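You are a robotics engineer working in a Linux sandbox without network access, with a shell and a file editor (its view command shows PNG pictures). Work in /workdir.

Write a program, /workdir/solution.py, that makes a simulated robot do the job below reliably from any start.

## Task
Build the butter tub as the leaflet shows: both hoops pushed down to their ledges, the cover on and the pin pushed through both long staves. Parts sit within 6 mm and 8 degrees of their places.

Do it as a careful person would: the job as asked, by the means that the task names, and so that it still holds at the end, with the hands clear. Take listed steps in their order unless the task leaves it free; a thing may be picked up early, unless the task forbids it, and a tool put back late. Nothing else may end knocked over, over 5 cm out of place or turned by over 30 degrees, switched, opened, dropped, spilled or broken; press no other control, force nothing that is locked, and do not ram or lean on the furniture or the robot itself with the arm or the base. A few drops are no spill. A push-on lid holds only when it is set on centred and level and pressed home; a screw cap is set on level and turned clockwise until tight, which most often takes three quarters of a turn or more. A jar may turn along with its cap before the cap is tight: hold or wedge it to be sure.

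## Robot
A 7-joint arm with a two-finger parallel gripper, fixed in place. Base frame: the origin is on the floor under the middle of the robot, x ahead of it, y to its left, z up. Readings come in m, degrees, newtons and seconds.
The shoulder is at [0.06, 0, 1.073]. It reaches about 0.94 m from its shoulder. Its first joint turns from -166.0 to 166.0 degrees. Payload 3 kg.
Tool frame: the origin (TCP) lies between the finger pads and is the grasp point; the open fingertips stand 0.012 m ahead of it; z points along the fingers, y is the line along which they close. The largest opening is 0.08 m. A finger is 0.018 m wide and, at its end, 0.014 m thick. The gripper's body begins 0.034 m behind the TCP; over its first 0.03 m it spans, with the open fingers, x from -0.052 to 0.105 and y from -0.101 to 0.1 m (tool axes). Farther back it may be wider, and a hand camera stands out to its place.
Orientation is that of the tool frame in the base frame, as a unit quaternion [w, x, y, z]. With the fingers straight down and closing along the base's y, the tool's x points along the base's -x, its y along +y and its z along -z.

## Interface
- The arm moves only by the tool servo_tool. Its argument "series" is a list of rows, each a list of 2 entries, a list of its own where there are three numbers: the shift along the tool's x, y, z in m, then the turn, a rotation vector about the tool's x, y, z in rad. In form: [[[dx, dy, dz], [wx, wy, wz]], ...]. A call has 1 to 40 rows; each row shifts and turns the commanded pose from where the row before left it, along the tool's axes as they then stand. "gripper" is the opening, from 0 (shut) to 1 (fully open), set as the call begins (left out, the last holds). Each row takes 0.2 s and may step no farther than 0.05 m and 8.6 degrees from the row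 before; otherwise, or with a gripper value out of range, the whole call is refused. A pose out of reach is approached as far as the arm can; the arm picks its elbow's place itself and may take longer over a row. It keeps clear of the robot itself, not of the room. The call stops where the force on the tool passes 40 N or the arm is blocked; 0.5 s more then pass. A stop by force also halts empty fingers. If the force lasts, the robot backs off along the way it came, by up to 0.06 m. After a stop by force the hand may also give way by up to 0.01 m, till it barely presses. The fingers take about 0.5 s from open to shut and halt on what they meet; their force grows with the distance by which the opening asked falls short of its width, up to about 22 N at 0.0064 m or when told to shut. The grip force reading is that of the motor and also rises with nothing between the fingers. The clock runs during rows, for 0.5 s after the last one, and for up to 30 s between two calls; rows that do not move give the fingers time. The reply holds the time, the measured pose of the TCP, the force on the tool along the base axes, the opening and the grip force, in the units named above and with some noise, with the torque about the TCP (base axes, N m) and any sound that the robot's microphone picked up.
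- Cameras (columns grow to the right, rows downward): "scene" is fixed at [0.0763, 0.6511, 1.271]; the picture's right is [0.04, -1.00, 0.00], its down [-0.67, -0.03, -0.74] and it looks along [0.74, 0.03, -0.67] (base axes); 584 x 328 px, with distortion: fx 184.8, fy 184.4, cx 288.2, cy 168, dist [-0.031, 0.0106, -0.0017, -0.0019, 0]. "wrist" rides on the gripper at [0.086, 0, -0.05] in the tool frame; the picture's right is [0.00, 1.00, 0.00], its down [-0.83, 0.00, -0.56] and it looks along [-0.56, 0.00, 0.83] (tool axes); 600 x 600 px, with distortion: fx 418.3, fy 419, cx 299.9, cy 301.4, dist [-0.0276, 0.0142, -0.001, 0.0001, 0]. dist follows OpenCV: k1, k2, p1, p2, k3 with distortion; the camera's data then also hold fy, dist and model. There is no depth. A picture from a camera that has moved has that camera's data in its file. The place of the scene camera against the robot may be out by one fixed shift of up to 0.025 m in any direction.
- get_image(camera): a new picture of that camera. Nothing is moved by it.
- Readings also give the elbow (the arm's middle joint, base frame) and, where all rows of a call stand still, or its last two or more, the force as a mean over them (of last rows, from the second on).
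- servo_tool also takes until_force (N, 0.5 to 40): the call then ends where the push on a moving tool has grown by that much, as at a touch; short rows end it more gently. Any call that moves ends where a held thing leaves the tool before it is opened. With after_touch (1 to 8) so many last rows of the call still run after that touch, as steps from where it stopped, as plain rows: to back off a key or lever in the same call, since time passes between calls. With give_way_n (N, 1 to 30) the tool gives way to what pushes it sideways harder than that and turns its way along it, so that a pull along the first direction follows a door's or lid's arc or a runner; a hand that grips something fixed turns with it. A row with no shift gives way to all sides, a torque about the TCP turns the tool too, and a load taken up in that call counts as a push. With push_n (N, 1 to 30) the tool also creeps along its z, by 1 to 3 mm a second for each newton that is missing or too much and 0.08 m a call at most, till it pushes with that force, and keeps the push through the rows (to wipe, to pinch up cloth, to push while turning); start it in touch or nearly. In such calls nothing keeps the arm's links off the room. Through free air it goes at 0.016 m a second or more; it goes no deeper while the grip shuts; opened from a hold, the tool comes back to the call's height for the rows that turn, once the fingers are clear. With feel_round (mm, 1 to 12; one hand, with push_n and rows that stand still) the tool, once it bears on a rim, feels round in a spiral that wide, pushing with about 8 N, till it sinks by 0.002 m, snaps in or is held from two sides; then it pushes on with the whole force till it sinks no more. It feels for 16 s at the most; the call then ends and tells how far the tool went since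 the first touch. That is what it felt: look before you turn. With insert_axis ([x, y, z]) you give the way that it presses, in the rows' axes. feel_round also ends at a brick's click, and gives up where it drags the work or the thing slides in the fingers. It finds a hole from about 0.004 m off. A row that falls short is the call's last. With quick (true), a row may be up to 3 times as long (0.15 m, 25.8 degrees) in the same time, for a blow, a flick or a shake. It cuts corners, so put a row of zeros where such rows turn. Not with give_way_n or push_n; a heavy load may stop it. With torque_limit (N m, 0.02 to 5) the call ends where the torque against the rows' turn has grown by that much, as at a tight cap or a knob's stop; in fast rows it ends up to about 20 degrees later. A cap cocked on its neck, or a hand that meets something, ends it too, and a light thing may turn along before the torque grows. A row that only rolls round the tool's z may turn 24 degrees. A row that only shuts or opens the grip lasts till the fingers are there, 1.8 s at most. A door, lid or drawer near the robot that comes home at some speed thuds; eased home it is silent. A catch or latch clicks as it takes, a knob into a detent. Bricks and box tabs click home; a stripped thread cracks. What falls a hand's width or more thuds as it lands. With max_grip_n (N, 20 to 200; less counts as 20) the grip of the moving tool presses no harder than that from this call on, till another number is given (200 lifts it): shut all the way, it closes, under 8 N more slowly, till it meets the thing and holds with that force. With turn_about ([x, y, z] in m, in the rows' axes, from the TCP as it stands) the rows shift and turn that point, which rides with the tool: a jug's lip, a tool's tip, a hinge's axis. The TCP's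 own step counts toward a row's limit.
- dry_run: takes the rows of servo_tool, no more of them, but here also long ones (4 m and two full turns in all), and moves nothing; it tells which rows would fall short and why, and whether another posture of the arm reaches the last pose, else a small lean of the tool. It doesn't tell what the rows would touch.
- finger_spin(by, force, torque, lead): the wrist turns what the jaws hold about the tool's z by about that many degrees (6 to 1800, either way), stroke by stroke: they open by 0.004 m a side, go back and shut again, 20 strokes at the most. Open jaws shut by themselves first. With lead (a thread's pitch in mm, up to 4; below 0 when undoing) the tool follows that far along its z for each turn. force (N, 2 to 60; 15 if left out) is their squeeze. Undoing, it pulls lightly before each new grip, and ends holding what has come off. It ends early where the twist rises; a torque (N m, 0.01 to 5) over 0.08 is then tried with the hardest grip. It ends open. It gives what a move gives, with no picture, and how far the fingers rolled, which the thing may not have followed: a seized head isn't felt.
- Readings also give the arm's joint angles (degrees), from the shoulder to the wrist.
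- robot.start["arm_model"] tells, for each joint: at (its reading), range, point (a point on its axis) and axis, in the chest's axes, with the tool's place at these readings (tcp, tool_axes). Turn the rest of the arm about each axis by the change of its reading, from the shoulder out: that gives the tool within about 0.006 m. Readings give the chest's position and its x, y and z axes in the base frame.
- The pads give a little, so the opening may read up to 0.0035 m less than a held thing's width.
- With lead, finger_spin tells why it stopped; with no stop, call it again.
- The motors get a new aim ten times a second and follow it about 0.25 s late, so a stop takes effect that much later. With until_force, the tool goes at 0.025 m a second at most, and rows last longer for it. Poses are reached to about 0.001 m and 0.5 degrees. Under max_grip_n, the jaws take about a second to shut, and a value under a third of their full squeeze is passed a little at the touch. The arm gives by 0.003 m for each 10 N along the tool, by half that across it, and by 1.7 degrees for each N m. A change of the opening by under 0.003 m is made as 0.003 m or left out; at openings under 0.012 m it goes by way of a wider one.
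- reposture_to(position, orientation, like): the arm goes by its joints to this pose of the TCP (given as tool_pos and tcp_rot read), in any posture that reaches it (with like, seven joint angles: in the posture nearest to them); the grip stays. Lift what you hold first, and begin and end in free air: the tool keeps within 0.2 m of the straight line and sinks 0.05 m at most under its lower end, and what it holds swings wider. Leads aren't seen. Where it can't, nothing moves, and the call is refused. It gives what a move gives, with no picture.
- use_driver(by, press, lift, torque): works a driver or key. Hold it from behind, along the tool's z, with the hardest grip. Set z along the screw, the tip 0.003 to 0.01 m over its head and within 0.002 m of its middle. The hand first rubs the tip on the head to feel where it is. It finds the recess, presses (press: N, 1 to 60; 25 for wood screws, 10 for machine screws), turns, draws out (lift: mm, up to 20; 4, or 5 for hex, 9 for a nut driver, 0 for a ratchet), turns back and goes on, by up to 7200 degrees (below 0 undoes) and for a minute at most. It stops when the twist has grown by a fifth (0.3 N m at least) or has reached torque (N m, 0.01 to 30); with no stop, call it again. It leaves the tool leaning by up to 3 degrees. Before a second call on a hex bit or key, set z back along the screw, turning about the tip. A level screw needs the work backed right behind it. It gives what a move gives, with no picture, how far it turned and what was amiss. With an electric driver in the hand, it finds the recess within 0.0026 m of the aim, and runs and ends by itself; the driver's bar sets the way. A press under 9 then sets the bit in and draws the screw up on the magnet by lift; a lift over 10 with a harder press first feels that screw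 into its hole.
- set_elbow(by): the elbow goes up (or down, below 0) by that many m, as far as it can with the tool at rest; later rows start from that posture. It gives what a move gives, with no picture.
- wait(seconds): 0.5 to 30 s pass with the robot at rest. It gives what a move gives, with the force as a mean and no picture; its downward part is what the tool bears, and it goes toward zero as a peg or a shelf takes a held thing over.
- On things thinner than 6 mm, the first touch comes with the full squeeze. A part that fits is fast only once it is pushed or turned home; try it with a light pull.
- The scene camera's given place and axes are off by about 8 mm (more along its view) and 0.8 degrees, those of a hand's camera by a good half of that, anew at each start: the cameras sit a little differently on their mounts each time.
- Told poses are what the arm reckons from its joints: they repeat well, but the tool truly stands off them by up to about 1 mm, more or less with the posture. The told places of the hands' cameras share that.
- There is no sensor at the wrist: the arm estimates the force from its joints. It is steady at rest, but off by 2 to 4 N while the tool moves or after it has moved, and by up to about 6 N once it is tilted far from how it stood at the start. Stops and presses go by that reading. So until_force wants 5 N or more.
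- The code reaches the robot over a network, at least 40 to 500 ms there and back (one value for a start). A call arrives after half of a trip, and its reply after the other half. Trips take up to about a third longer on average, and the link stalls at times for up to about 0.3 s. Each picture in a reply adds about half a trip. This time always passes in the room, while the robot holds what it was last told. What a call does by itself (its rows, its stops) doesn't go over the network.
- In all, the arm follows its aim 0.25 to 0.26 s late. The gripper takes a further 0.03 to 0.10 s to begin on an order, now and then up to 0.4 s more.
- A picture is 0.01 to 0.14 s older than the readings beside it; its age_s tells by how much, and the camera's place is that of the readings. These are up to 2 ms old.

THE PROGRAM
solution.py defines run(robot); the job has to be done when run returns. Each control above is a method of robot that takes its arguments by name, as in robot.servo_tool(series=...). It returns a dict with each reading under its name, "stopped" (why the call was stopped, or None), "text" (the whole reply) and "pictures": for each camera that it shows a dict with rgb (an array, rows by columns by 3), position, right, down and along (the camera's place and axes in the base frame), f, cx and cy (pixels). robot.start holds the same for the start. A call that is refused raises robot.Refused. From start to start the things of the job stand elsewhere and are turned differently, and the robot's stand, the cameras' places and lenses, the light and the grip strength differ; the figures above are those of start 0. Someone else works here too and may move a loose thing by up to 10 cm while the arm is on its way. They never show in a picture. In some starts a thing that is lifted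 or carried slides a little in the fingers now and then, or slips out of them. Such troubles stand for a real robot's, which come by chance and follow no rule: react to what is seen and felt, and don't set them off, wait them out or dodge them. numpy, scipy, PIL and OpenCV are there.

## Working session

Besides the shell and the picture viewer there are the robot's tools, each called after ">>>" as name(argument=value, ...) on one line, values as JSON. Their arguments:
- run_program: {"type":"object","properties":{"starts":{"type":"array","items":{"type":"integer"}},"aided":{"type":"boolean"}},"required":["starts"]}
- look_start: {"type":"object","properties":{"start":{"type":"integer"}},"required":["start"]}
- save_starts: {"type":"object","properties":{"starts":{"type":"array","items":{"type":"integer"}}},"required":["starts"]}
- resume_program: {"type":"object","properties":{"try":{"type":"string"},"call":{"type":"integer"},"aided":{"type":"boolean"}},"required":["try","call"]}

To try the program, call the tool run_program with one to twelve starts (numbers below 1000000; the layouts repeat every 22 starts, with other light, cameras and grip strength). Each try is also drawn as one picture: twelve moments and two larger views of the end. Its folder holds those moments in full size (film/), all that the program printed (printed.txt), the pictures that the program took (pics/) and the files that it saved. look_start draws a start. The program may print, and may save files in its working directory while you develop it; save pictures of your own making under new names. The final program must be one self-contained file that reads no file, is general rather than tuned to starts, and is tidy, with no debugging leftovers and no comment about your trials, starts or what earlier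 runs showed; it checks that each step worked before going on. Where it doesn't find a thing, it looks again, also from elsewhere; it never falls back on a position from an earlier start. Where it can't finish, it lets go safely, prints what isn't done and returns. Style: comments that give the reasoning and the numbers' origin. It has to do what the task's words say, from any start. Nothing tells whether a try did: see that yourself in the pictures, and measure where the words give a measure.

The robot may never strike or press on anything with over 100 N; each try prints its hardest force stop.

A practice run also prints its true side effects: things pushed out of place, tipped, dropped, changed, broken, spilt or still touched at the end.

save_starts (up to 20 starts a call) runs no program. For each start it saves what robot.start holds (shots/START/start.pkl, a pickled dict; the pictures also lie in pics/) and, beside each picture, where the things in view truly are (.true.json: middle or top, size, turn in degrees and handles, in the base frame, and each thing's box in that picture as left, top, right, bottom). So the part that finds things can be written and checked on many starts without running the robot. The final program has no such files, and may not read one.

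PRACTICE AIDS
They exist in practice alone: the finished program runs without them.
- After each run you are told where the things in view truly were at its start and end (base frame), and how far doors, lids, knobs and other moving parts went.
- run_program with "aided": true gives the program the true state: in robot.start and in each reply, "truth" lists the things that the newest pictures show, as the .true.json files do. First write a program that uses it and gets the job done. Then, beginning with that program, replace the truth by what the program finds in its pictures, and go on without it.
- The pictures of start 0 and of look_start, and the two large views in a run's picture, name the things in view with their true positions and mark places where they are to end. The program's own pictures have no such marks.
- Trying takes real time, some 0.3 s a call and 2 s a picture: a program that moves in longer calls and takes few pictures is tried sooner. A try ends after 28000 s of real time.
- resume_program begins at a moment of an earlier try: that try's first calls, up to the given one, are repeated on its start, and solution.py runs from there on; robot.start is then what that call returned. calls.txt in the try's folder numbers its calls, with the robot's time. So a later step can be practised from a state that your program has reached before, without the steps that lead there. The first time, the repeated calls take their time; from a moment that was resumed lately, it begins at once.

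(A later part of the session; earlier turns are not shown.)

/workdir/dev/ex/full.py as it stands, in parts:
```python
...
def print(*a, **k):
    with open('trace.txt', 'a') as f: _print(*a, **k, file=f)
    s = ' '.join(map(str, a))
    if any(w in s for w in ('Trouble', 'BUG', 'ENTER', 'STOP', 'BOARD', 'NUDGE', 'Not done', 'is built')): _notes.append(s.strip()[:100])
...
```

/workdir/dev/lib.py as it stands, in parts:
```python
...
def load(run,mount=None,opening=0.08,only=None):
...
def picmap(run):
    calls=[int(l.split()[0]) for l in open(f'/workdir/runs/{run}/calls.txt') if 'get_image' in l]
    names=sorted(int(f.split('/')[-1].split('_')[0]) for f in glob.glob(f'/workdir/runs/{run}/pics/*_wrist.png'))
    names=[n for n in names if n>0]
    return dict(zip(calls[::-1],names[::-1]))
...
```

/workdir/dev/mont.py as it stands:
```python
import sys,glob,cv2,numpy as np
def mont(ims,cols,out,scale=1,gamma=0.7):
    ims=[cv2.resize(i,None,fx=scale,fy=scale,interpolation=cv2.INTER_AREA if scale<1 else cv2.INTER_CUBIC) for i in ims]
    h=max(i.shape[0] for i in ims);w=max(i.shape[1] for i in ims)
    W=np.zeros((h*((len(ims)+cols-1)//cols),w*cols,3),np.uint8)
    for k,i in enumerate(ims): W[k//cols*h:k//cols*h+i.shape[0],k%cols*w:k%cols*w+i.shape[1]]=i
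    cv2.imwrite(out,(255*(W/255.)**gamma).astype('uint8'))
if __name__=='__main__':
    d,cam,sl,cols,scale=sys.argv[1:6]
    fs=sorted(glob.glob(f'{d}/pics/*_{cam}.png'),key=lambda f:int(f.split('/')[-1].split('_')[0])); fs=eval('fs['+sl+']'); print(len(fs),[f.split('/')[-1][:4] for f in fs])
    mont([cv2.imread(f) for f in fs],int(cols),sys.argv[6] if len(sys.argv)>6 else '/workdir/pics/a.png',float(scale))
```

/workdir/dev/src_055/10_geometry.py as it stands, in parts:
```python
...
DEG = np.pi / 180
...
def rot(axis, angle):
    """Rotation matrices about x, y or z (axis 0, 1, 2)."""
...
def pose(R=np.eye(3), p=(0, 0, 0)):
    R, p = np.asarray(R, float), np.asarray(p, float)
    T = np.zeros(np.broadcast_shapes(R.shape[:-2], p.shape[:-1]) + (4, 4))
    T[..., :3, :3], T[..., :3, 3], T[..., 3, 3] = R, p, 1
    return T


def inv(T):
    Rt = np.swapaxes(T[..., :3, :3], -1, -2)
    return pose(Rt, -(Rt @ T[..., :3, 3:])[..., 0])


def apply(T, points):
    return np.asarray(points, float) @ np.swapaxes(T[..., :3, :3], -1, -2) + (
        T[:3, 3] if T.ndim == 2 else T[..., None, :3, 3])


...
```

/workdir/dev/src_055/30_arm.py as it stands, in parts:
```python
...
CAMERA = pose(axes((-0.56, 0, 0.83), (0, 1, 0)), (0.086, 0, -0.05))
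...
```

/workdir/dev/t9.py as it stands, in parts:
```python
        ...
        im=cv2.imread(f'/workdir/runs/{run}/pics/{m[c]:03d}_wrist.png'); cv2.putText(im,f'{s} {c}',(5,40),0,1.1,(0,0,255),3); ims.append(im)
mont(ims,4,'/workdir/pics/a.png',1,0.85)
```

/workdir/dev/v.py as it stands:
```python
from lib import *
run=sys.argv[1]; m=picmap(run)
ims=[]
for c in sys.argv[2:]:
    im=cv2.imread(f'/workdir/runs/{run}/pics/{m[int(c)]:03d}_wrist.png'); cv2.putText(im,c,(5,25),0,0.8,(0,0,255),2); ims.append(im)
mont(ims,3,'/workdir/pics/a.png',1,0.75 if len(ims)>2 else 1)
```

```bash
cd /workdir/dev; cmp final_065.py ../solution.py && echo SAME; cat > t8.py <<'EOF'
from lib import *
ims=[]
runs=sorted(os.path.basename(r) for r in glob.glob('/workdir/runs/06[56]_start*'))
for run in runs:
    m=picmap(run); cs=sorted(m)
    im=cv2.imread(f'/workdir/runs/{run}/pics/{m[cs[-2]]:03d}_wrist.png')[90:510,70:490].copy(); cv2.putText(im,run[-3:],(5,34),0,1.1,(0,0,255),3); ims.append(im)
mont(ims,6,'/workdir/pics/a.png',1,0.9)
print(len(runs))
EOF
python t8.py; grep -c "slipped out" ../runs/06[56]_start*/printed.txt | tr '\n' ' '; cat ../runs/06[56]_start*/printed.txt | sort | uniq -c | sort -rn
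```

```text
SAME
22
../runs/065_start333/printed.txt:0 ../runs/065_start334/printed.txt:0 ../runs/065_start335/printed.txt:1 ../runs/065_start336/printed.txt:2 ../runs/065_start337/printed.txt:2 ../runs/065_start338/printed.txt:0 ../runs/065_start339/printed.txt:1 ../runs/065_start340/printed.txt:2 ../runs/065_start341/printed.txt:0 ../runs/065_start342/printed.txt:3 ../runs/065_start343/printed.txt:1 ../runs/065_start344/printed.txt:0 ../runs/066_start345/printed.txt:2 ../runs/066_start347/printed.txt:0 ../runs/066_start348/printed.txt:0 ../runs/066_start349/printed.txt:1 ../runs/066_start350/printed.txt:0 ../runs/066_start351/printed.txt:3 ../runs/066_start352/printed.txt:0 ../runs/066_start353/printed.txt:0 ../runs/066_start354/printed.txt:1 ../runs/066_start368/printed.txt:0      25 Trouble: no long stave can be taken.
     21 The tub is built.
     12 Trouble: the short stave was not where it had been seen.
     12 Trouble: the short stave slipped out of the fingers.
     11 Trouble: seen closely, the short stave cannot be taken as planned.
      7 Trouble: the long stave was not where it had been seen.
      6 Trouble: the long stave seems to have moved.
      3 Trouble: the tub has moved.
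      3 Trouble: the light hoop slipped out of the fingers.
      3 Trouble: held as it is, the short stave cannot be put there.
      2 Trouble: the short stave was not to be seen in the fingers.
      2 Trouble: the short stave seems to have moved.
      2 Trouble: the light hoop was not where it had been seen.
      2 Trouble: the light hoop seems to have moved.
      2 Trouble: the fingers cannot get at the long stave to move it.
      2 Trouble: the dark hoop was not where it had been seen.
      1 Trouble: the tub is not where it was.
      1 Trouble: the short stave has slid to the ends of the fingers.
      1 Trouble: the pin slipped out of the fingers.
      1 Trouble: the long stave slipped out of the fingers.
      1 Trouble: the dark hoop slipped out of the fingers.
      1 Trouble: the cover was not where it had been seen.
      1 Trouble: the cover slipped out of the fingers.
      1 Trouble: the cover seems to have moved.
      1 Trouble: seen closely, the pin cannot be taken as planned.
      1 Not done: the staves, putting the light hoop on, pushing the light hoop down, putting the dark hoop on, pushing the dark hoop down, putting the cover on, putting the pin on.
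```

View /workdir/pics/a.png

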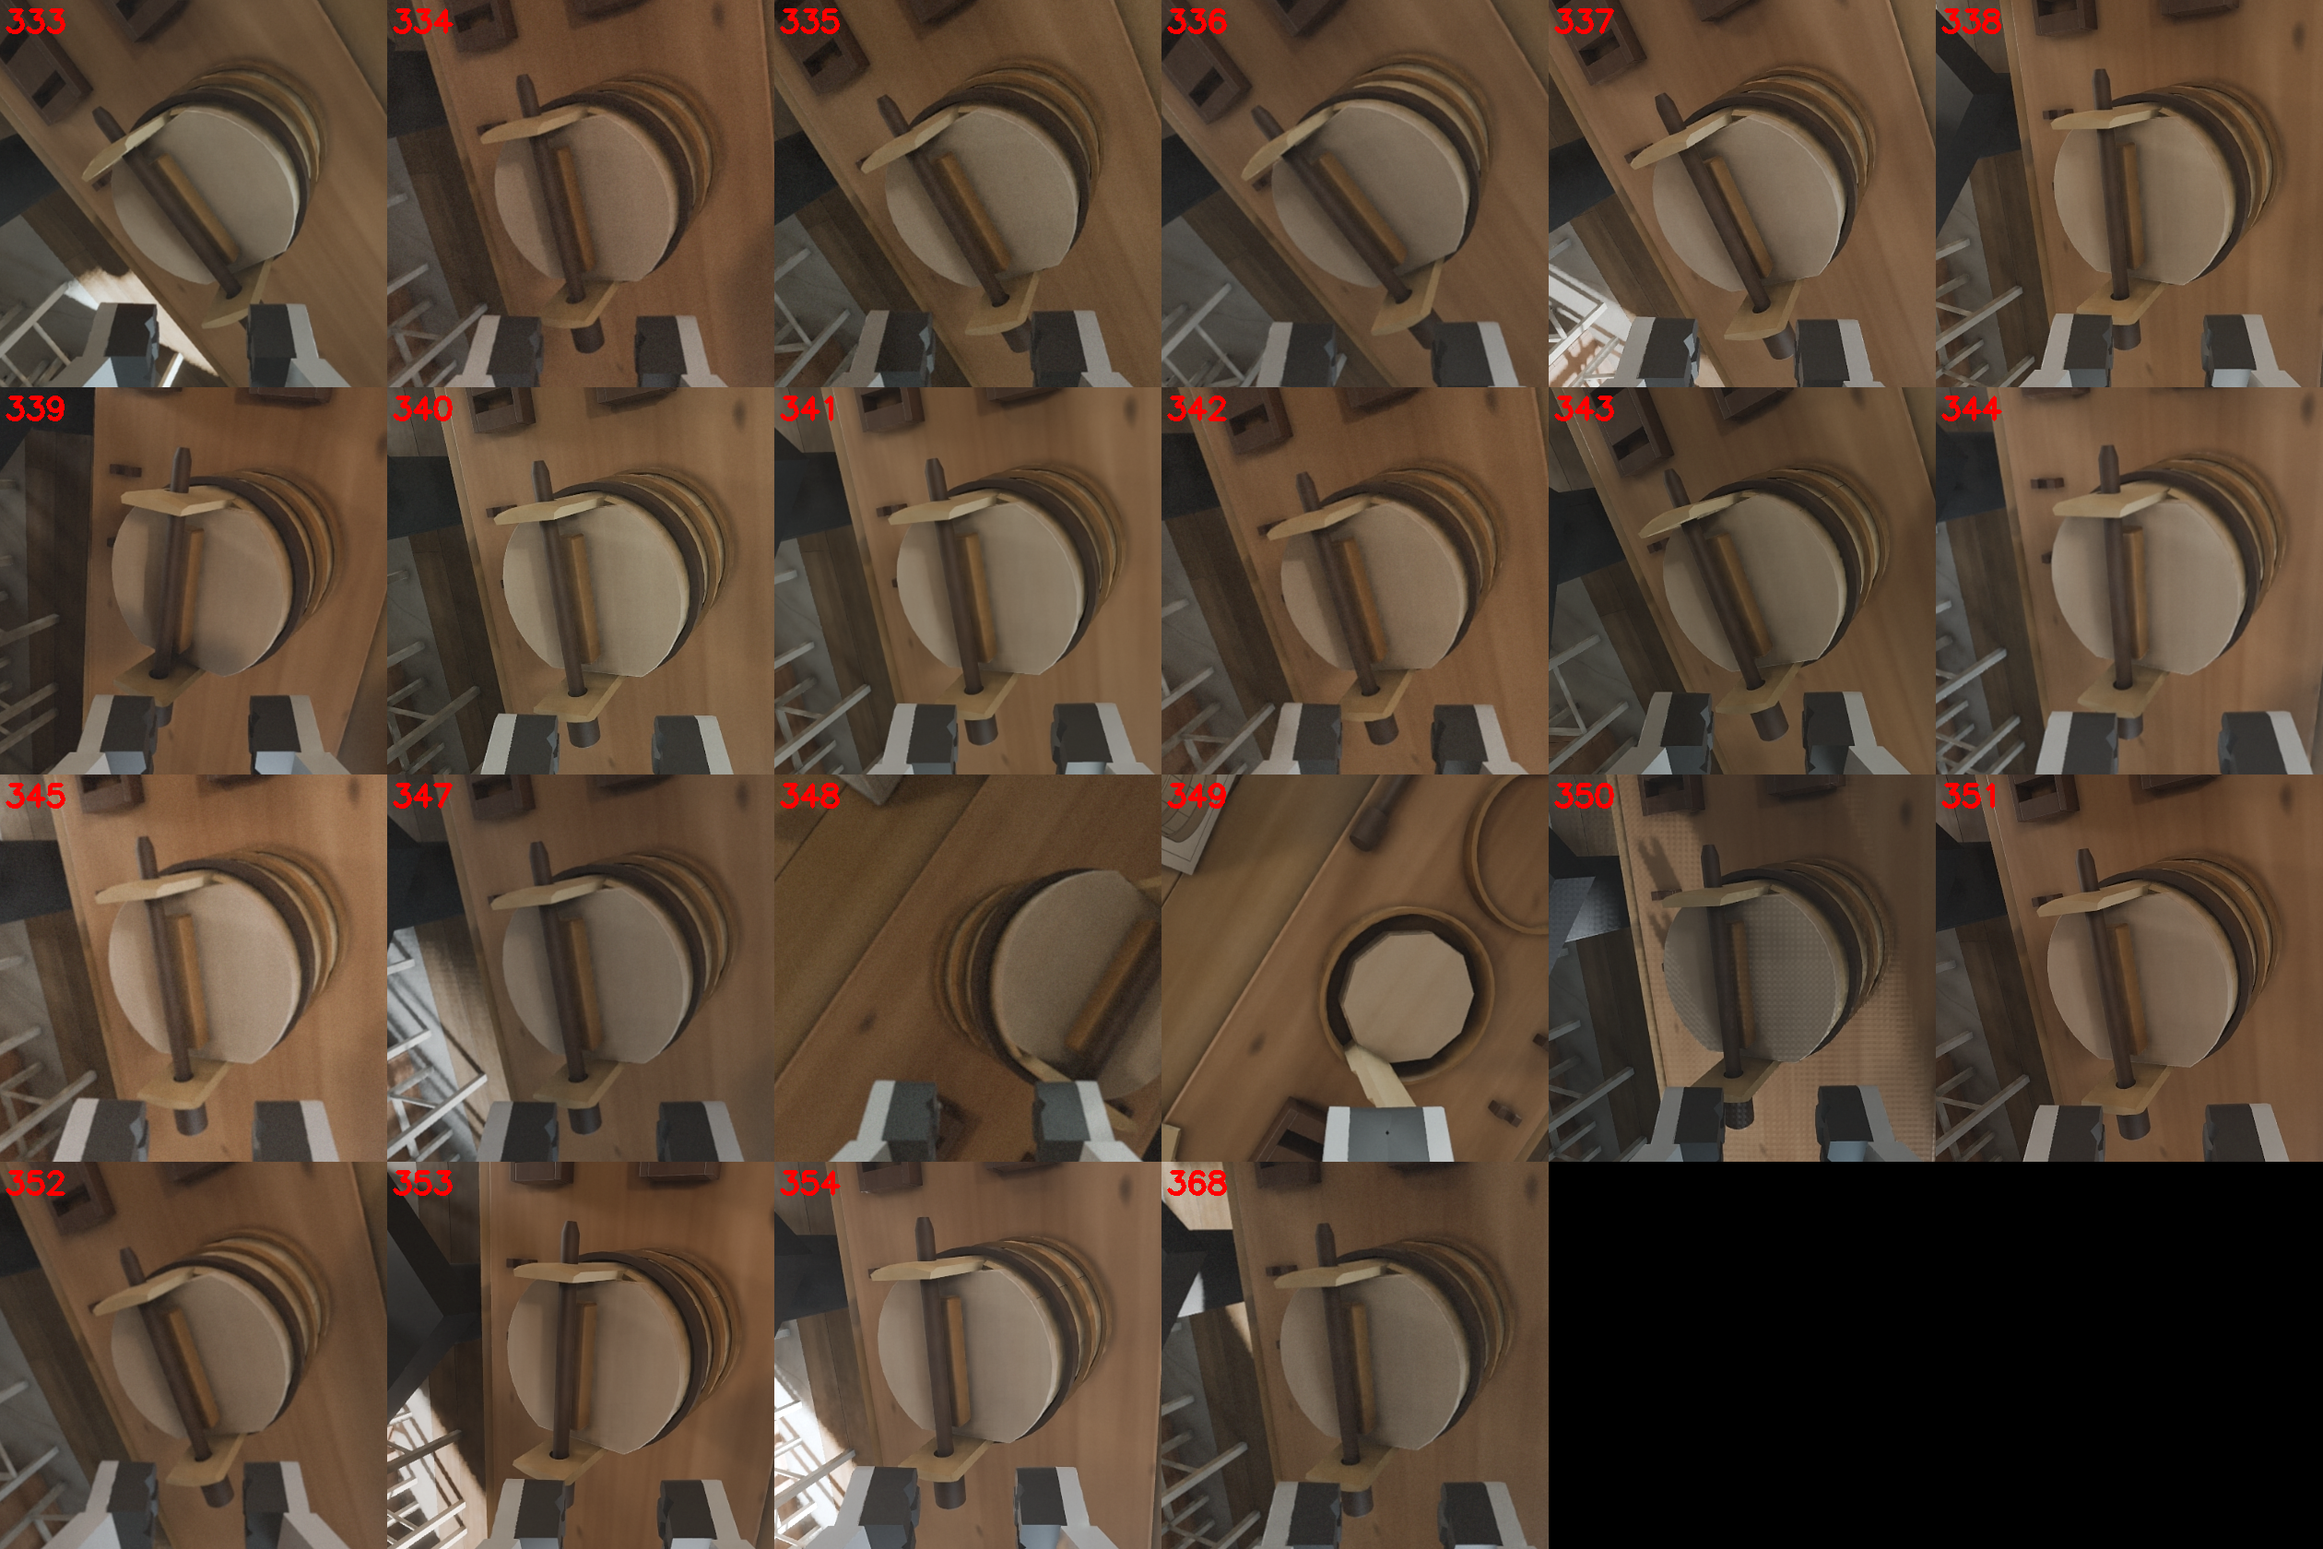

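```bash
cd /workdir/dev; cat > t10.py <<'EOF'
from lib import *
run='066_start349'; m=picmap(run)
B=pose(rot(2,-45*DEG),(0.417,0.432,0.73))
calls={int(l.split()[0]):l.split()[1:] for l in open(f'/workdir/runs/{run}/calls.txt') if l.split()[0].isdigit()}
for c in sorted(calls):
    if not 180<c<420: continue
    if c in m:
        p=json.load(open(f'/workdir/runs/{run}/pics/{m[c]:03d}_wrist.json'))
        T=pose(Rotation.from_matrix(np.column_stack([p[k] for k in ("right","down","along")])).as_matrix(),p['position'])@inv(CAMERA)
        print(c,calls[c][0],'PIC',(apply(inv(B),T[:3,3])*1e3).round(0),T[:3,2].round(2),end='\n')
    else: print(calls[c][2][0],end='')
EOF
python t10.py
```

```text
181 268.6 PIC [ -4. -20. 150.] [-0.71  0.51 -0.49]
srss186 275.1 PIC [-155.   49.  178.] [-0.32 -0.41 -0.85]
srrss192 285.5 PIC [-119.  -29.  150.] [ 0.2   0.06 -0.98]
ssssss199 294.1 PIC [-113.  -19.  157.] [ 0.2   0.06 -0.98]
srss204 301.6 PIC [-318.   -2.  142.] [ 0.14  0.16 -0.98]
sssss210 314.8 PIC [-334.  -94.  140.] [ 0.27  0.2  -0.94]
rs213 317.5 PIC [-411. -122.  120.] [ 0.7   0.13 -0.7 ]
sss217 323.6 PIC [-403.  -74.   70.] [-0.23  0.2  -0.95]
sssssrs225 346.4 PIC [-493.  -59.  124.] [ 0.45  0.22 -0.87]
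rs228 350.6 PIC [-524.  -65.  120.] [ 0.23 -0.04 -0.97]
sss232 357.9 PIC [-521.  -70.  248.] [-0.27 -0.07 -0.96]
ss235 360.6 PIC [-454.  -58.  247.] [-0.27 -0.18 -0.95]
ss238 363.2 PIC [-385.   15.  232.] [-0.65 -0.04 -0.76]
srss243 369.8 PIC [-456.   30.  249.] [ 0.28  0.02 -0.96]
rs246 373.3 PIC [-497.   52.  247.] [ 0.07  0.29 -0.95]
ss249 375.8 PIC [-557.   19.  248.] [ 0.03  0.29 -0.96]
ss252 378.1 PIC [-576.  -77.  239.] [ 0.33  0.43 -0.84]
rs255 388.2 PIC [-501.  -93.  131.] [ 0.59  0.04 -0.81]
ss258 391.2 PIC [-427.  -29.  134.] [-0.09  0.12 -0.99]
srss263 397.8 PIC [-492.  -19.   66.] [ 0.02  0.04 -1.  ]
ssssss270 406.3 PIC [-493.  -16.   70.] [ 0.03  0.04 -1.  ]
rss274 414.1 PIC [-266. -134.  130.] [ 0.75 -0.66 -0.02]
ssssrss282 429.0 PIC [-477.  -13.  132.] [-0.24 -0.1  -0.97]
ss285 432.6 PIC [-442.   11.  121.] [-0.22 -0.03 -0.98]
ssrss291 441.8 PIC [-464.  -68.   52.] [ 0.19  0.63 -0.76]
ssssss298 450.8 PIC [-480.  -36.   68.] [ 0.19  0.63 -0.76]
srrss304 459.6 PIC [-333. -136.  163.] [ 0.55 -0.57 -0.62]
sssrss311 469.5 PIC [-276.  -70.  253.] [ 0.21 -0.09 -0.97]
ss314 472.0 PIC [-367.  -45.  250.] [ 0.32 -0.08 -0.94]
ss317 474.6 PIC [-437. -111.  247.] [ 0.41  0.13 -0.9 ]
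ss320 477.4 PIC [-428. -213.  242.] [ 0.35  0.42 -0.84]
srrss326 487.0 PIC [-412. -234.  241.] [ 0.4  -0.41 -0.82]
ss329 489.4 PIC [-303. -229.  250.] [ 0.27 -0.2  -0.94]
ss332 491.6 PIC [-244. -137.  253.] [ 0.04 -0.23 -0.97]
ss335 500.9 PIC [-52.   0. 336.] [ 0.28 -0.21 -0.94]
ss338 503.4 PIC [106.   3. 339.] [ 0.14 -0.12 -0.98]
ss341 505.8 PIC [264.   4. 340.] [ 0.02 -0.01 -1.  ]
ss344 508.3 PIC [390.  -1. 338.] [ 0.22 -0.14 -0.97]
ss347 510.9 PIC [ 498. -142.  283.] [ 0.08 -0.42 -0.9 ]
ss350 513.4 PIC [ 393. -136.  286.] [-0.15 -0.29 -0.95]
rs353 516.1 PIC [ 277. -190.  311.] [-0.13  0.05 -0.99]
ss356 518.8 PIC [ 114. -189.  311.] [-0.11  0.02 -0.99]
srrrs362 530.3 PIC [   4. -267.  261.] [-0.03  0.62 -0.79]
rrss367 539.8 PIC [-212. -263.  261.] [ 0.61 -0.11 -0.78]
ss370 543.3 PIC [-310. -249.  277.] [ 0.11  0.15 -0.98]
ss373 545.7 PIC [-441. -251.  276.] [ 0.05  0.24 -0.97]
srss378 551.0 PIC [-549. -165.  289.] [ 0.1  -0.01 -0.99]
ss381 553.8 PIC [-524.  -57.  288.] [-0.44  0.11 -0.89]
ss384 556.2 PIC [-402.  -51.  289.] [-0.43 -0.02 -0.9 ]
ss387 558.8 PIC [-280.  -47.  289.] [-0.39 -0.12 -0.91]
ss390 561.2 PIC [-156.  -45.  290.] [-0.36 -0.19 -0.91]
ss393 564.5 PIC [-169.   33.  240.] [-0.42 -0.19 -0.89]
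srs397 568.1 PIC [-260.   61.  259.] [ 0.35 -0.46 -0.81]
ss400 570.5 PIC [-386.   39.  260.] [ 0.52 -0.24 -0.82]
ss403 573.5 PIC [-491.   15.  262.] [ 0.5   0.21 -0.84]
ss406 577.0 PIC [-459.  -36.  264.] [ 0.56  0.08 -0.83]
rrss411 598.6 PIC [-104.   36.  237.] [-0.2  -0.55 -0.81]
ss414 601.0 PIC [-71. -44. 243.] [-0.02 -0.43 -0.9 ]
ss417 603.2 PIC [ 14. -60. 248.] [-0.08 -0.27 -0.96]
ss
```

View /workdir/runs/066_start349/film.png

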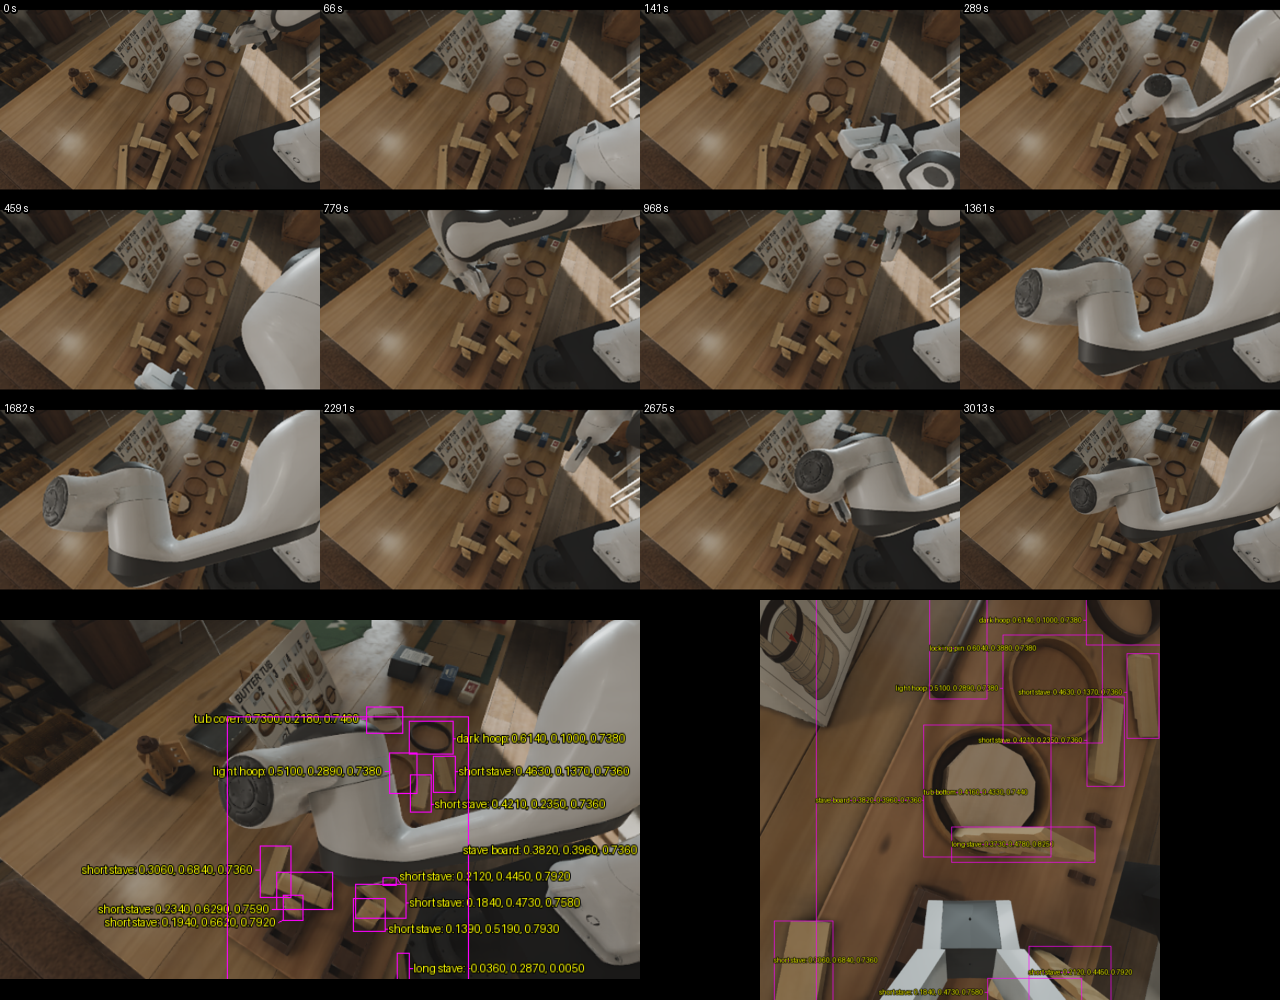

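```bash
cd /workdir; grep -n -i "table\b.*edge\|edge.*table\|RACK_ROWS =\|RACK_SLOTS =\|^BOARD\|def board_shape" solution.py; grep -n -A22 "^def board_shape" solution.py; grep -n -A22 "^def stations" solution.py; grep -n -A26 "^def lying_places" solution.py; grep -n -A16 "def obstacles" solution.py; grep -n "route(\|travel(" solution.py
```

```text
368:def board_shape(rim):
388:BOARD_THICKNESS, BOARD_AREA = 0.010, np.array([(-430, -215), (430, 115)]) * MM
394:BOARD, RACKS = board_shape(rim=True), board_shape(rim=False)
1346:    """A hoop or the cover, lying on the table, on the board, or across the board's edge."""
1654:        self.strays = np.zeros((0, 2, 3))       # edges of whatever else stands up from the table
2204:        table = edge_grasps(shape, 0.0) + face_grasps(shape)
2206:            table += [(*row[:5], row[5] + 2000 * k, row[6]) for row in edge_grasps(shape, roll * DEG)]
2617:    on_edge = ~on_board & ~on_table & within(rim, TABLE_AREA).all(1) & (0 < within(rim[0], BOARD_AREA).mean() < 0.7)
2621:    live = np.flatnonzero(on_board | on_table | on_edge)
2707:    # Pushed at its end it may veer, so it keeps off the table's edges. It may brush what lies, but not what stands.
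368:def board_shape(rim):
369-    """Origin: on the board's face where the tub belongs. The two racks lie toward -x."""
370-    edges = [outline(rectangle((-430, 430), (-215, 115)), -1.8)] * rim      # below its eased corner
371-    boxes = [box((-430, 430), (-215, 115), (-12, 0))]
372-    for y in RACK_ROWS:
373-        edges.append(outline(rectangle((-400, -130), (y - 31, y + 31)), RACK_HEIGHT))
374-        boxes.append(box((-400, -130), (y - 31, y + 31), (0, RACK_HEIGHT)))
375-        edges += [outline(rectangle((x - 8, x + 8), (y - 23.5, y + 23.5)), RACK_HEIGHT, inward=True)
376-                  for x in RACK_SLOTS]
377-    rests = [box((x - 5, x + 5), (-175, -145), (0, 17.5)) for x in (-50, 30)]       # for the pin
378-    # Between its slots a rack is solid.
379-    ends = np.r_[-400, np.add.outer(RACK_SLOTS, (-8, 8)).ravel(), -130].reshape(-1, 2)
380-    core = [box(x, (y - 31, y + 31), (0, RACK_HEIGHT)) for x in ends for y in RACK_ROWS]
381-    core += [box((-400, -130), (y + s * 23.5, y + s * 31), (0, RACK_HEIGHT)) for s in (-1, 1) for y in RACK_ROWS]
382-    # The rests are solid up to their notches.
383-    core += [box((x - 5, x + 5), (-174, -146), (0, 12)) for x in (-50, 30)]
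384-    return Shape("board", edges, boxes + rests, grown(np.array(boxes[:1] + core), -MM), step=0.012)
385-
386-
387-RACK_ROWS, RACK_SLOTS, RACK_HEIGHT = (5, -135), (-375, -320, -265, -210, -155), 21.5
388-BOARD_THICKNESS, BOARD_AREA = 0.010, np.array([(-430, -215), (430, 115)]) * MM
389-TABLE_AREA = np.array([(-570, -232), (560, 260)]) * MM      # what there is of the table round the board
390-HOLE_HEIGHT, HOLE_RADIUS = 0.158, 0.0062
2831:def stations(scene, part):
2832-    """Where a part can wait: a stave in a slot, the others on the board."""
2833-    return slot_places(scene, part) if part.shape in STAVES else lying_places(scene, part)
2834-
2835-
2836-def first(moves):
2837-    return next(filter(None, moves), None)
2838-
2839-
2840-def uppermost(parts):
2841-    return sorted(parts, key=lambda p: 0.02 * len(p.failed) - p.middle[2])
2842-
2843-
2844-def moves_toward(scene, parts, goals):
2845-    """Ever longer ways to bring one of the parts to a goal; the first move of each, or None."""
2846-    def ready(part):
2847-        return carry(scene, part, goals)
2848-
2849-    def nearly_ready(part):
2850-        return carry(scene, part, lambda: goals + stations(scene, part))
2851-
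2852-    for part in parts:
2853-        yield ready(part)
2563:def lying_places(scene, part, avoid=()):
2564-    """Roomy places to lay a part on the board, in good reach, clear of the tub and far from the points to avoid."""
2565-    shape, board = part.shape, scene.board
2566-    x, y = np.meshgrid(np.arange(-0.41, 0.42, 0.025), np.arange(-0.2, 0.11, 0.025))
2567-    spots = np.c_[x.ravel(), y.ravel(), 0 * x.ravel()]
2568-    spots = spots[norm(spots - apply(inv(board.T), scene.tub.T[:3, 3]), axis=1) > 0.15]
2569-    others = np.concatenate([scene.clutter, board.boxes[1:], boxes_of(scene.parts(part, board)), finished_tub(scene)])
2570-    reach = out_from_shoulder(apply(board.T, spots))
2571-    base = 2 * np.abs(reach - 0.55) + 8 * np.maximum(0, 0.43 - reach)
2572-    for point in [*avoid, *scene.misses]:
2573-        base += np.exp(-norm((apply(board.T, spots) - point)[:, :2], axis=1) / 0.08)
2574-    places = []
2575-    turns = np.arange(1 if shape in HOOPS else 12) * 30 * DEG
2576-    for flat_down, turn in product((True, False)[:1 + (shape in STAVES)], turns):
2577-        local = pose(rot(2, turn), spots) @ resting(shape, flat_down)
2578-        room = gaps(placed(board.T @ local, shape.boxes), others, 0.045).min(1)
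2579-        on_board = within(apply(local, shape.points[::5]), BOARD_AREA, -6 * MM).all(1)
2580-        cost = np.where(on_board & (room > 7 * MM), base + 20 * (0.045 - room), np.inf)
2581-        for _ in range(2):
2582-            k = cost.argmin()
2583-            if cost[k] < np.inf:
2584-                places.append(Place(board, local[k], [0.05 * UP], 2 + cost[k], slack=0.015, lying=True))
2585-                cost[norm(spots - spots[k], axis=1) < 0.08] = np.inf
2586-    return sorted(places, key=lambda place: place.cost)
2587-
2588-
2589-def slides(scene, part):
1675:    def obstacles(self, *without):
1676-        table = below(self.floor) if self.board else NO_BOXES
1677-        return np.concatenate([ROBOT_BULK, table, self.unknown, self.clutter, boxes_of(self.parts(*without))])
1678-
1679-    def missing(self, shape):
1680-        return KIT[shape] - sum(p.shape is shape for p in self.parts())
1681-
1682-    def on_board(self, *point):
1683-        return apply(self.board.T, point)
1684-
1685-    def look(self, eye, target, rolls=None):
1686-        view = look(self.arm, eye, target, self.obstacles(), rolls)
1687-        if view:
1688-            self.views.append(view)
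1689-        return view
1690-
1691-    def find_tub(self):
1542:def route(start, goal, tool, obstacles, leeway=8 * DEG):
1570:def travel(arm, q, goal, tool, obstacles):
1573:        stops = leeway and route(arm.q, q, tool, obstacles, leeway)
1608:                travel(arm, q, T, tool, obstacles)
2785:        if good and route(plan[0].q_laden, plan[1].q_laden, laden, obstacles) is not None:
3008:        travel(self.arm, q, goal, self.boxes, self.scene.obstacles(self.part))
3106:                if route(arm.q, plan[0].q_laden, self.boxes, obstacles) is not None:
```

```bash
cd /workdir/dev; python v.py 066_start349 291 298 304 320 326 329; sed -n 296,306p ../runs/066_start349/calls.txt; sed -n 50,135p devkit.py | cut -c1-260
```

```text
296 449.9 s servo_tool
297 450.7 s servo_tool
298 450.8 s get_image
299 453.0 s servo_tool
300 455.2 s reposture_to
301 457.3 s reposture_to
302 458.6 s servo_tool
303 459.4 s servo_tool
304 459.6 s get_image
305 460.7 s servo_tool
306 462.7 s servo_tool
        for k, v in (('doubts', 0), ('stuck', False)): p.__dict__.setdefault(k, v)
    if 'mount' in job.arm.__dict__:
        job.arm.calibration = c = job.arm.__dict__.pop('mount'); c.mount, c.joints = c.offset, np.zeros(7); job.arm.error = np.eye(4)
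    return job


def describe(scene, p):
    T = inv(scene.board.T) @ p.T
    return f"{p.shape.name} s{p.score:.2f} at {(apply(T, p.shape.middle) * 1e3).round(1)} base {p.middle.round(4)} tilt {np.degrees(np.arccos(np.clip(T[2, 2], -1, 1))):.1f} x.up {T[2, 0]:.2f}"


def err(arm, T):
    return f"err {((arm.T[:3, 3] - T[:3, 3]) * 1e3).round(2)} {(to_rotvec(arm.T[:3, :3] @ T[:3, :3].T) / DEG).round(2)} F {arm.force.round(1)} gap {arm.opening * 1e3:.1f} {arm.stopped}"


def trace(robot):
    """Log the main steps without any debugging in the program proper."""
    def t(): return '[%d t%.0f c%.0f]' % (robot.n, robot.last['clock'], time.process_time())
    def loc(scene, T, shape):
        m = apply(inv(scene.board.T) @ T, shape.middle) * 1e3
        return '(%.0f,%.0f,%.0f)' % tuple(m)
    def dT(A, B):
        D = inv(A) @ B
        return f"{(D[:3, 3] * 1e3).round(1)} {(to_rotvec(D[:3, :3]) / DEG).round(1)}"
    def wrap(cls, name, before=None, after=None):
        f = getattr(cls, name)
        def g(self, *a, **k):
            ctx = before(self, *a, **k) if before else None
            out = f(self, *a, **k)
            if after: after(self, ctx, out, *a, **k)
            return out
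        setattr(cls, name, g)
    def b_make(job, move, goals):
        pl = move.plan[1].place if move.plan else None
        print(t(), 'MOVE', move.part.shape.name, loc(job.scene, move.part.T, move.part.shape), 'up', move.part.T[2, :3].round(2), '->', 'NUDGE' if move.step is not None else 'slide %.0f' % (to_rotvec(move.motions[-1, :3, :3])[2] / DEG) if pl is None else getat
    wrap(Job, 'make', b_make)
    wrap(Hand, 'take', lambda h, p, hold, v: print('  take w%.0f' % (hold.width * 1e3), 'at', (hold.grasp[:3, 3] * 1e3).round(0), 'way', hold.grasp[:3, 2].round(2), 'down %.2f' % (hold.T @ hold.grasp)[2, 2], 'shallow' * int(hold.shallow)))
    wrap(Arm, 'feel', None, lambda a, c, out, *g, **k: (a.stopped or out > 1.5e-3) and print('   feel short %.1f F' % (out * 1e3), a.force.round(1), str(a.stopped)[:50]))
    wrap(Hand, 'glance', None, lambda h, c, out, p, v: print('   glance', (apply(out, p.middle) - p.middle).round(4) * 1e3))
    wrap(Hand, 'measure', lambda h: h.grip, lambda h, c, out: print('   ' + t(), 'in hand gap %.1f' % (h.arm.opening * 1e3), bool(out), dT(c, h.grip)))
    wrap(Scene, 'update', lambda s, p, *a: p.T, lambda s, c, out, p, v, *a: (not out or p not in s.built.values() or p.shape not in STAVES or np.any(np.greater(apart(c, p.T), (0.002, 0.025)))) and print('   update', p.shape.name, out, 's%.2f' % p.score, len(v)
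    wrap(Scene, 'refit_tub', lambda s, *a: s.tub.T, lambda s, c, out, *a: print('   tub', out, 's%.2f' % s.tub.score, dT(c, s.tub.T)))
    wrap(Scene, 'refit_board', lambda s, *a: s.board.T, lambda s, c, out, *a: c is not s.board.T and print('   BOARD moved', dT(c, s.board.T)))
    wrap(Scene, 'recalibrate', None, lambda s, c, out, v: print('CAL', (s.arm.calibration.mount[:3, 3] * 1e3).round(1), (to_rotvec(s.arm.calibration.mount[:3, :3]) / DEG).round(2), (s.arm.calibration.joints / DEG).round(2), s.tub.T[:3, 3], 's%.2f %.2f' % (rate
    wrap(Scene, 'search', None, lambda s, c, out, v: print(t(), 'SEARCH', len(v), 'missing', {k.name: s.missing(k) for k in KIT if s.missing(k)}, 'strays', len(s.strays), versus(s, len(v))))
    def versus(s, n):
        T = {(x['name'], tuple(np.round(x['centre'], 2))): x for k in sorted(robot.truth)[-n:] for x in robot.truth[k] if 'board' not in x['name'] and 'leaflet' not in x['name']}
        P = s.parts(s.board, s.leaflet)
        def same(x, p): return p.shape.name.split()[-1] in x['name'] and (p.shape not in STAVES + HOOPS or p.shape.name == x['name']) and norm(p.middle - x['centre']) < 0.006
        return 'UNSEEN %s' % [(x['name'], (apply(inv(s.board.T), x['centre']) * 1e3).round().tolist(), x['tilt']) for x in T.values() if not any(same(x, p) for p in P)] + ' UNTRUE %s' % [describe(s, p) for p in P if T and n > 12 and not any(same(x, p) for x in
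    def tops(s):
        return ' '.join('%d:%.2f(%.1f,%.1f)' % (k, p.score, *(apply(inv(groove_place(s, k).T) @ p.T, p.shape.height * UP)[:2] * 1e3)) for k, p in sorted((k, p) for k, p in s.built.items() if p.shape in STAVES))
    wrap(Scene, 'review_tub', None, lambda s, c, out, *a: print('  TUB doubt', out, tops(s)))
    wrap(Hand, 'push_hoop', None, lambda h, c, out, shape, sides: print('  ' + t(), 'PUSH', shape.name, sides[0], None if out is None else round(out * 1e3, 1)))
    wrap(Hand, 'enter', None, lambda h, c, out, *a: out or print('  ' + t(), 'ENTER FAILED'))
    saved = [0]
    def save(j, c, out):
        if saved[0] != robot.n: checkpoint(j, robot)
        saved[0] = robot.n
    wrap(Job, 'recover', None, save)
    wrap(Hand, 'straighten', lambda h, p, pl: print('  STRAIGHTEN', pl.name, dT(pl.T, p.T)))
    wrap(Arm, 'call', None, lambda a, c, out, ctl, aim, **k: a.stopped and 'changed b' not in str(a.stopped) and print('  ' + t(), 'STOP', ctl, a.force.round(1), a.stopped))
    count = [0]
    @contextmanager
    def rep():
        try: yield
        except Trouble as e:
            print(t(), 'Trouble:', e); count[0] += 1
        except Exception:
            import traceback; print(t(), 'BUG', traceback.format_exc())
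    globals()['reported'] = rep
    best = [99, 0]; left = Job.steps_left
    def steps_left(job):
        out = left(job); still = len(out) - len(job.scene.built)
        if still < best[0]: best[:] = still, count[0]
        if count[0] - best[1] > 9: print('GIVING UP (dev)'); return [(w, lambda: None) for w, _ in out]
        return out
    Job.steps_left = steps_left
    g = globals(); hp = g['held_pose']
    def held(*a):
        shape, tool, grip, view, cover = a
        with open('held.pkl', 'ab') as f: pickle.dump((robot.n, shape.name, tool, grip, cover, view.T), f)
        out = hp(*a); print('   held s%.2f' % (out.score if out else 0), end=''); return out
    g['held_pose'] = held
```

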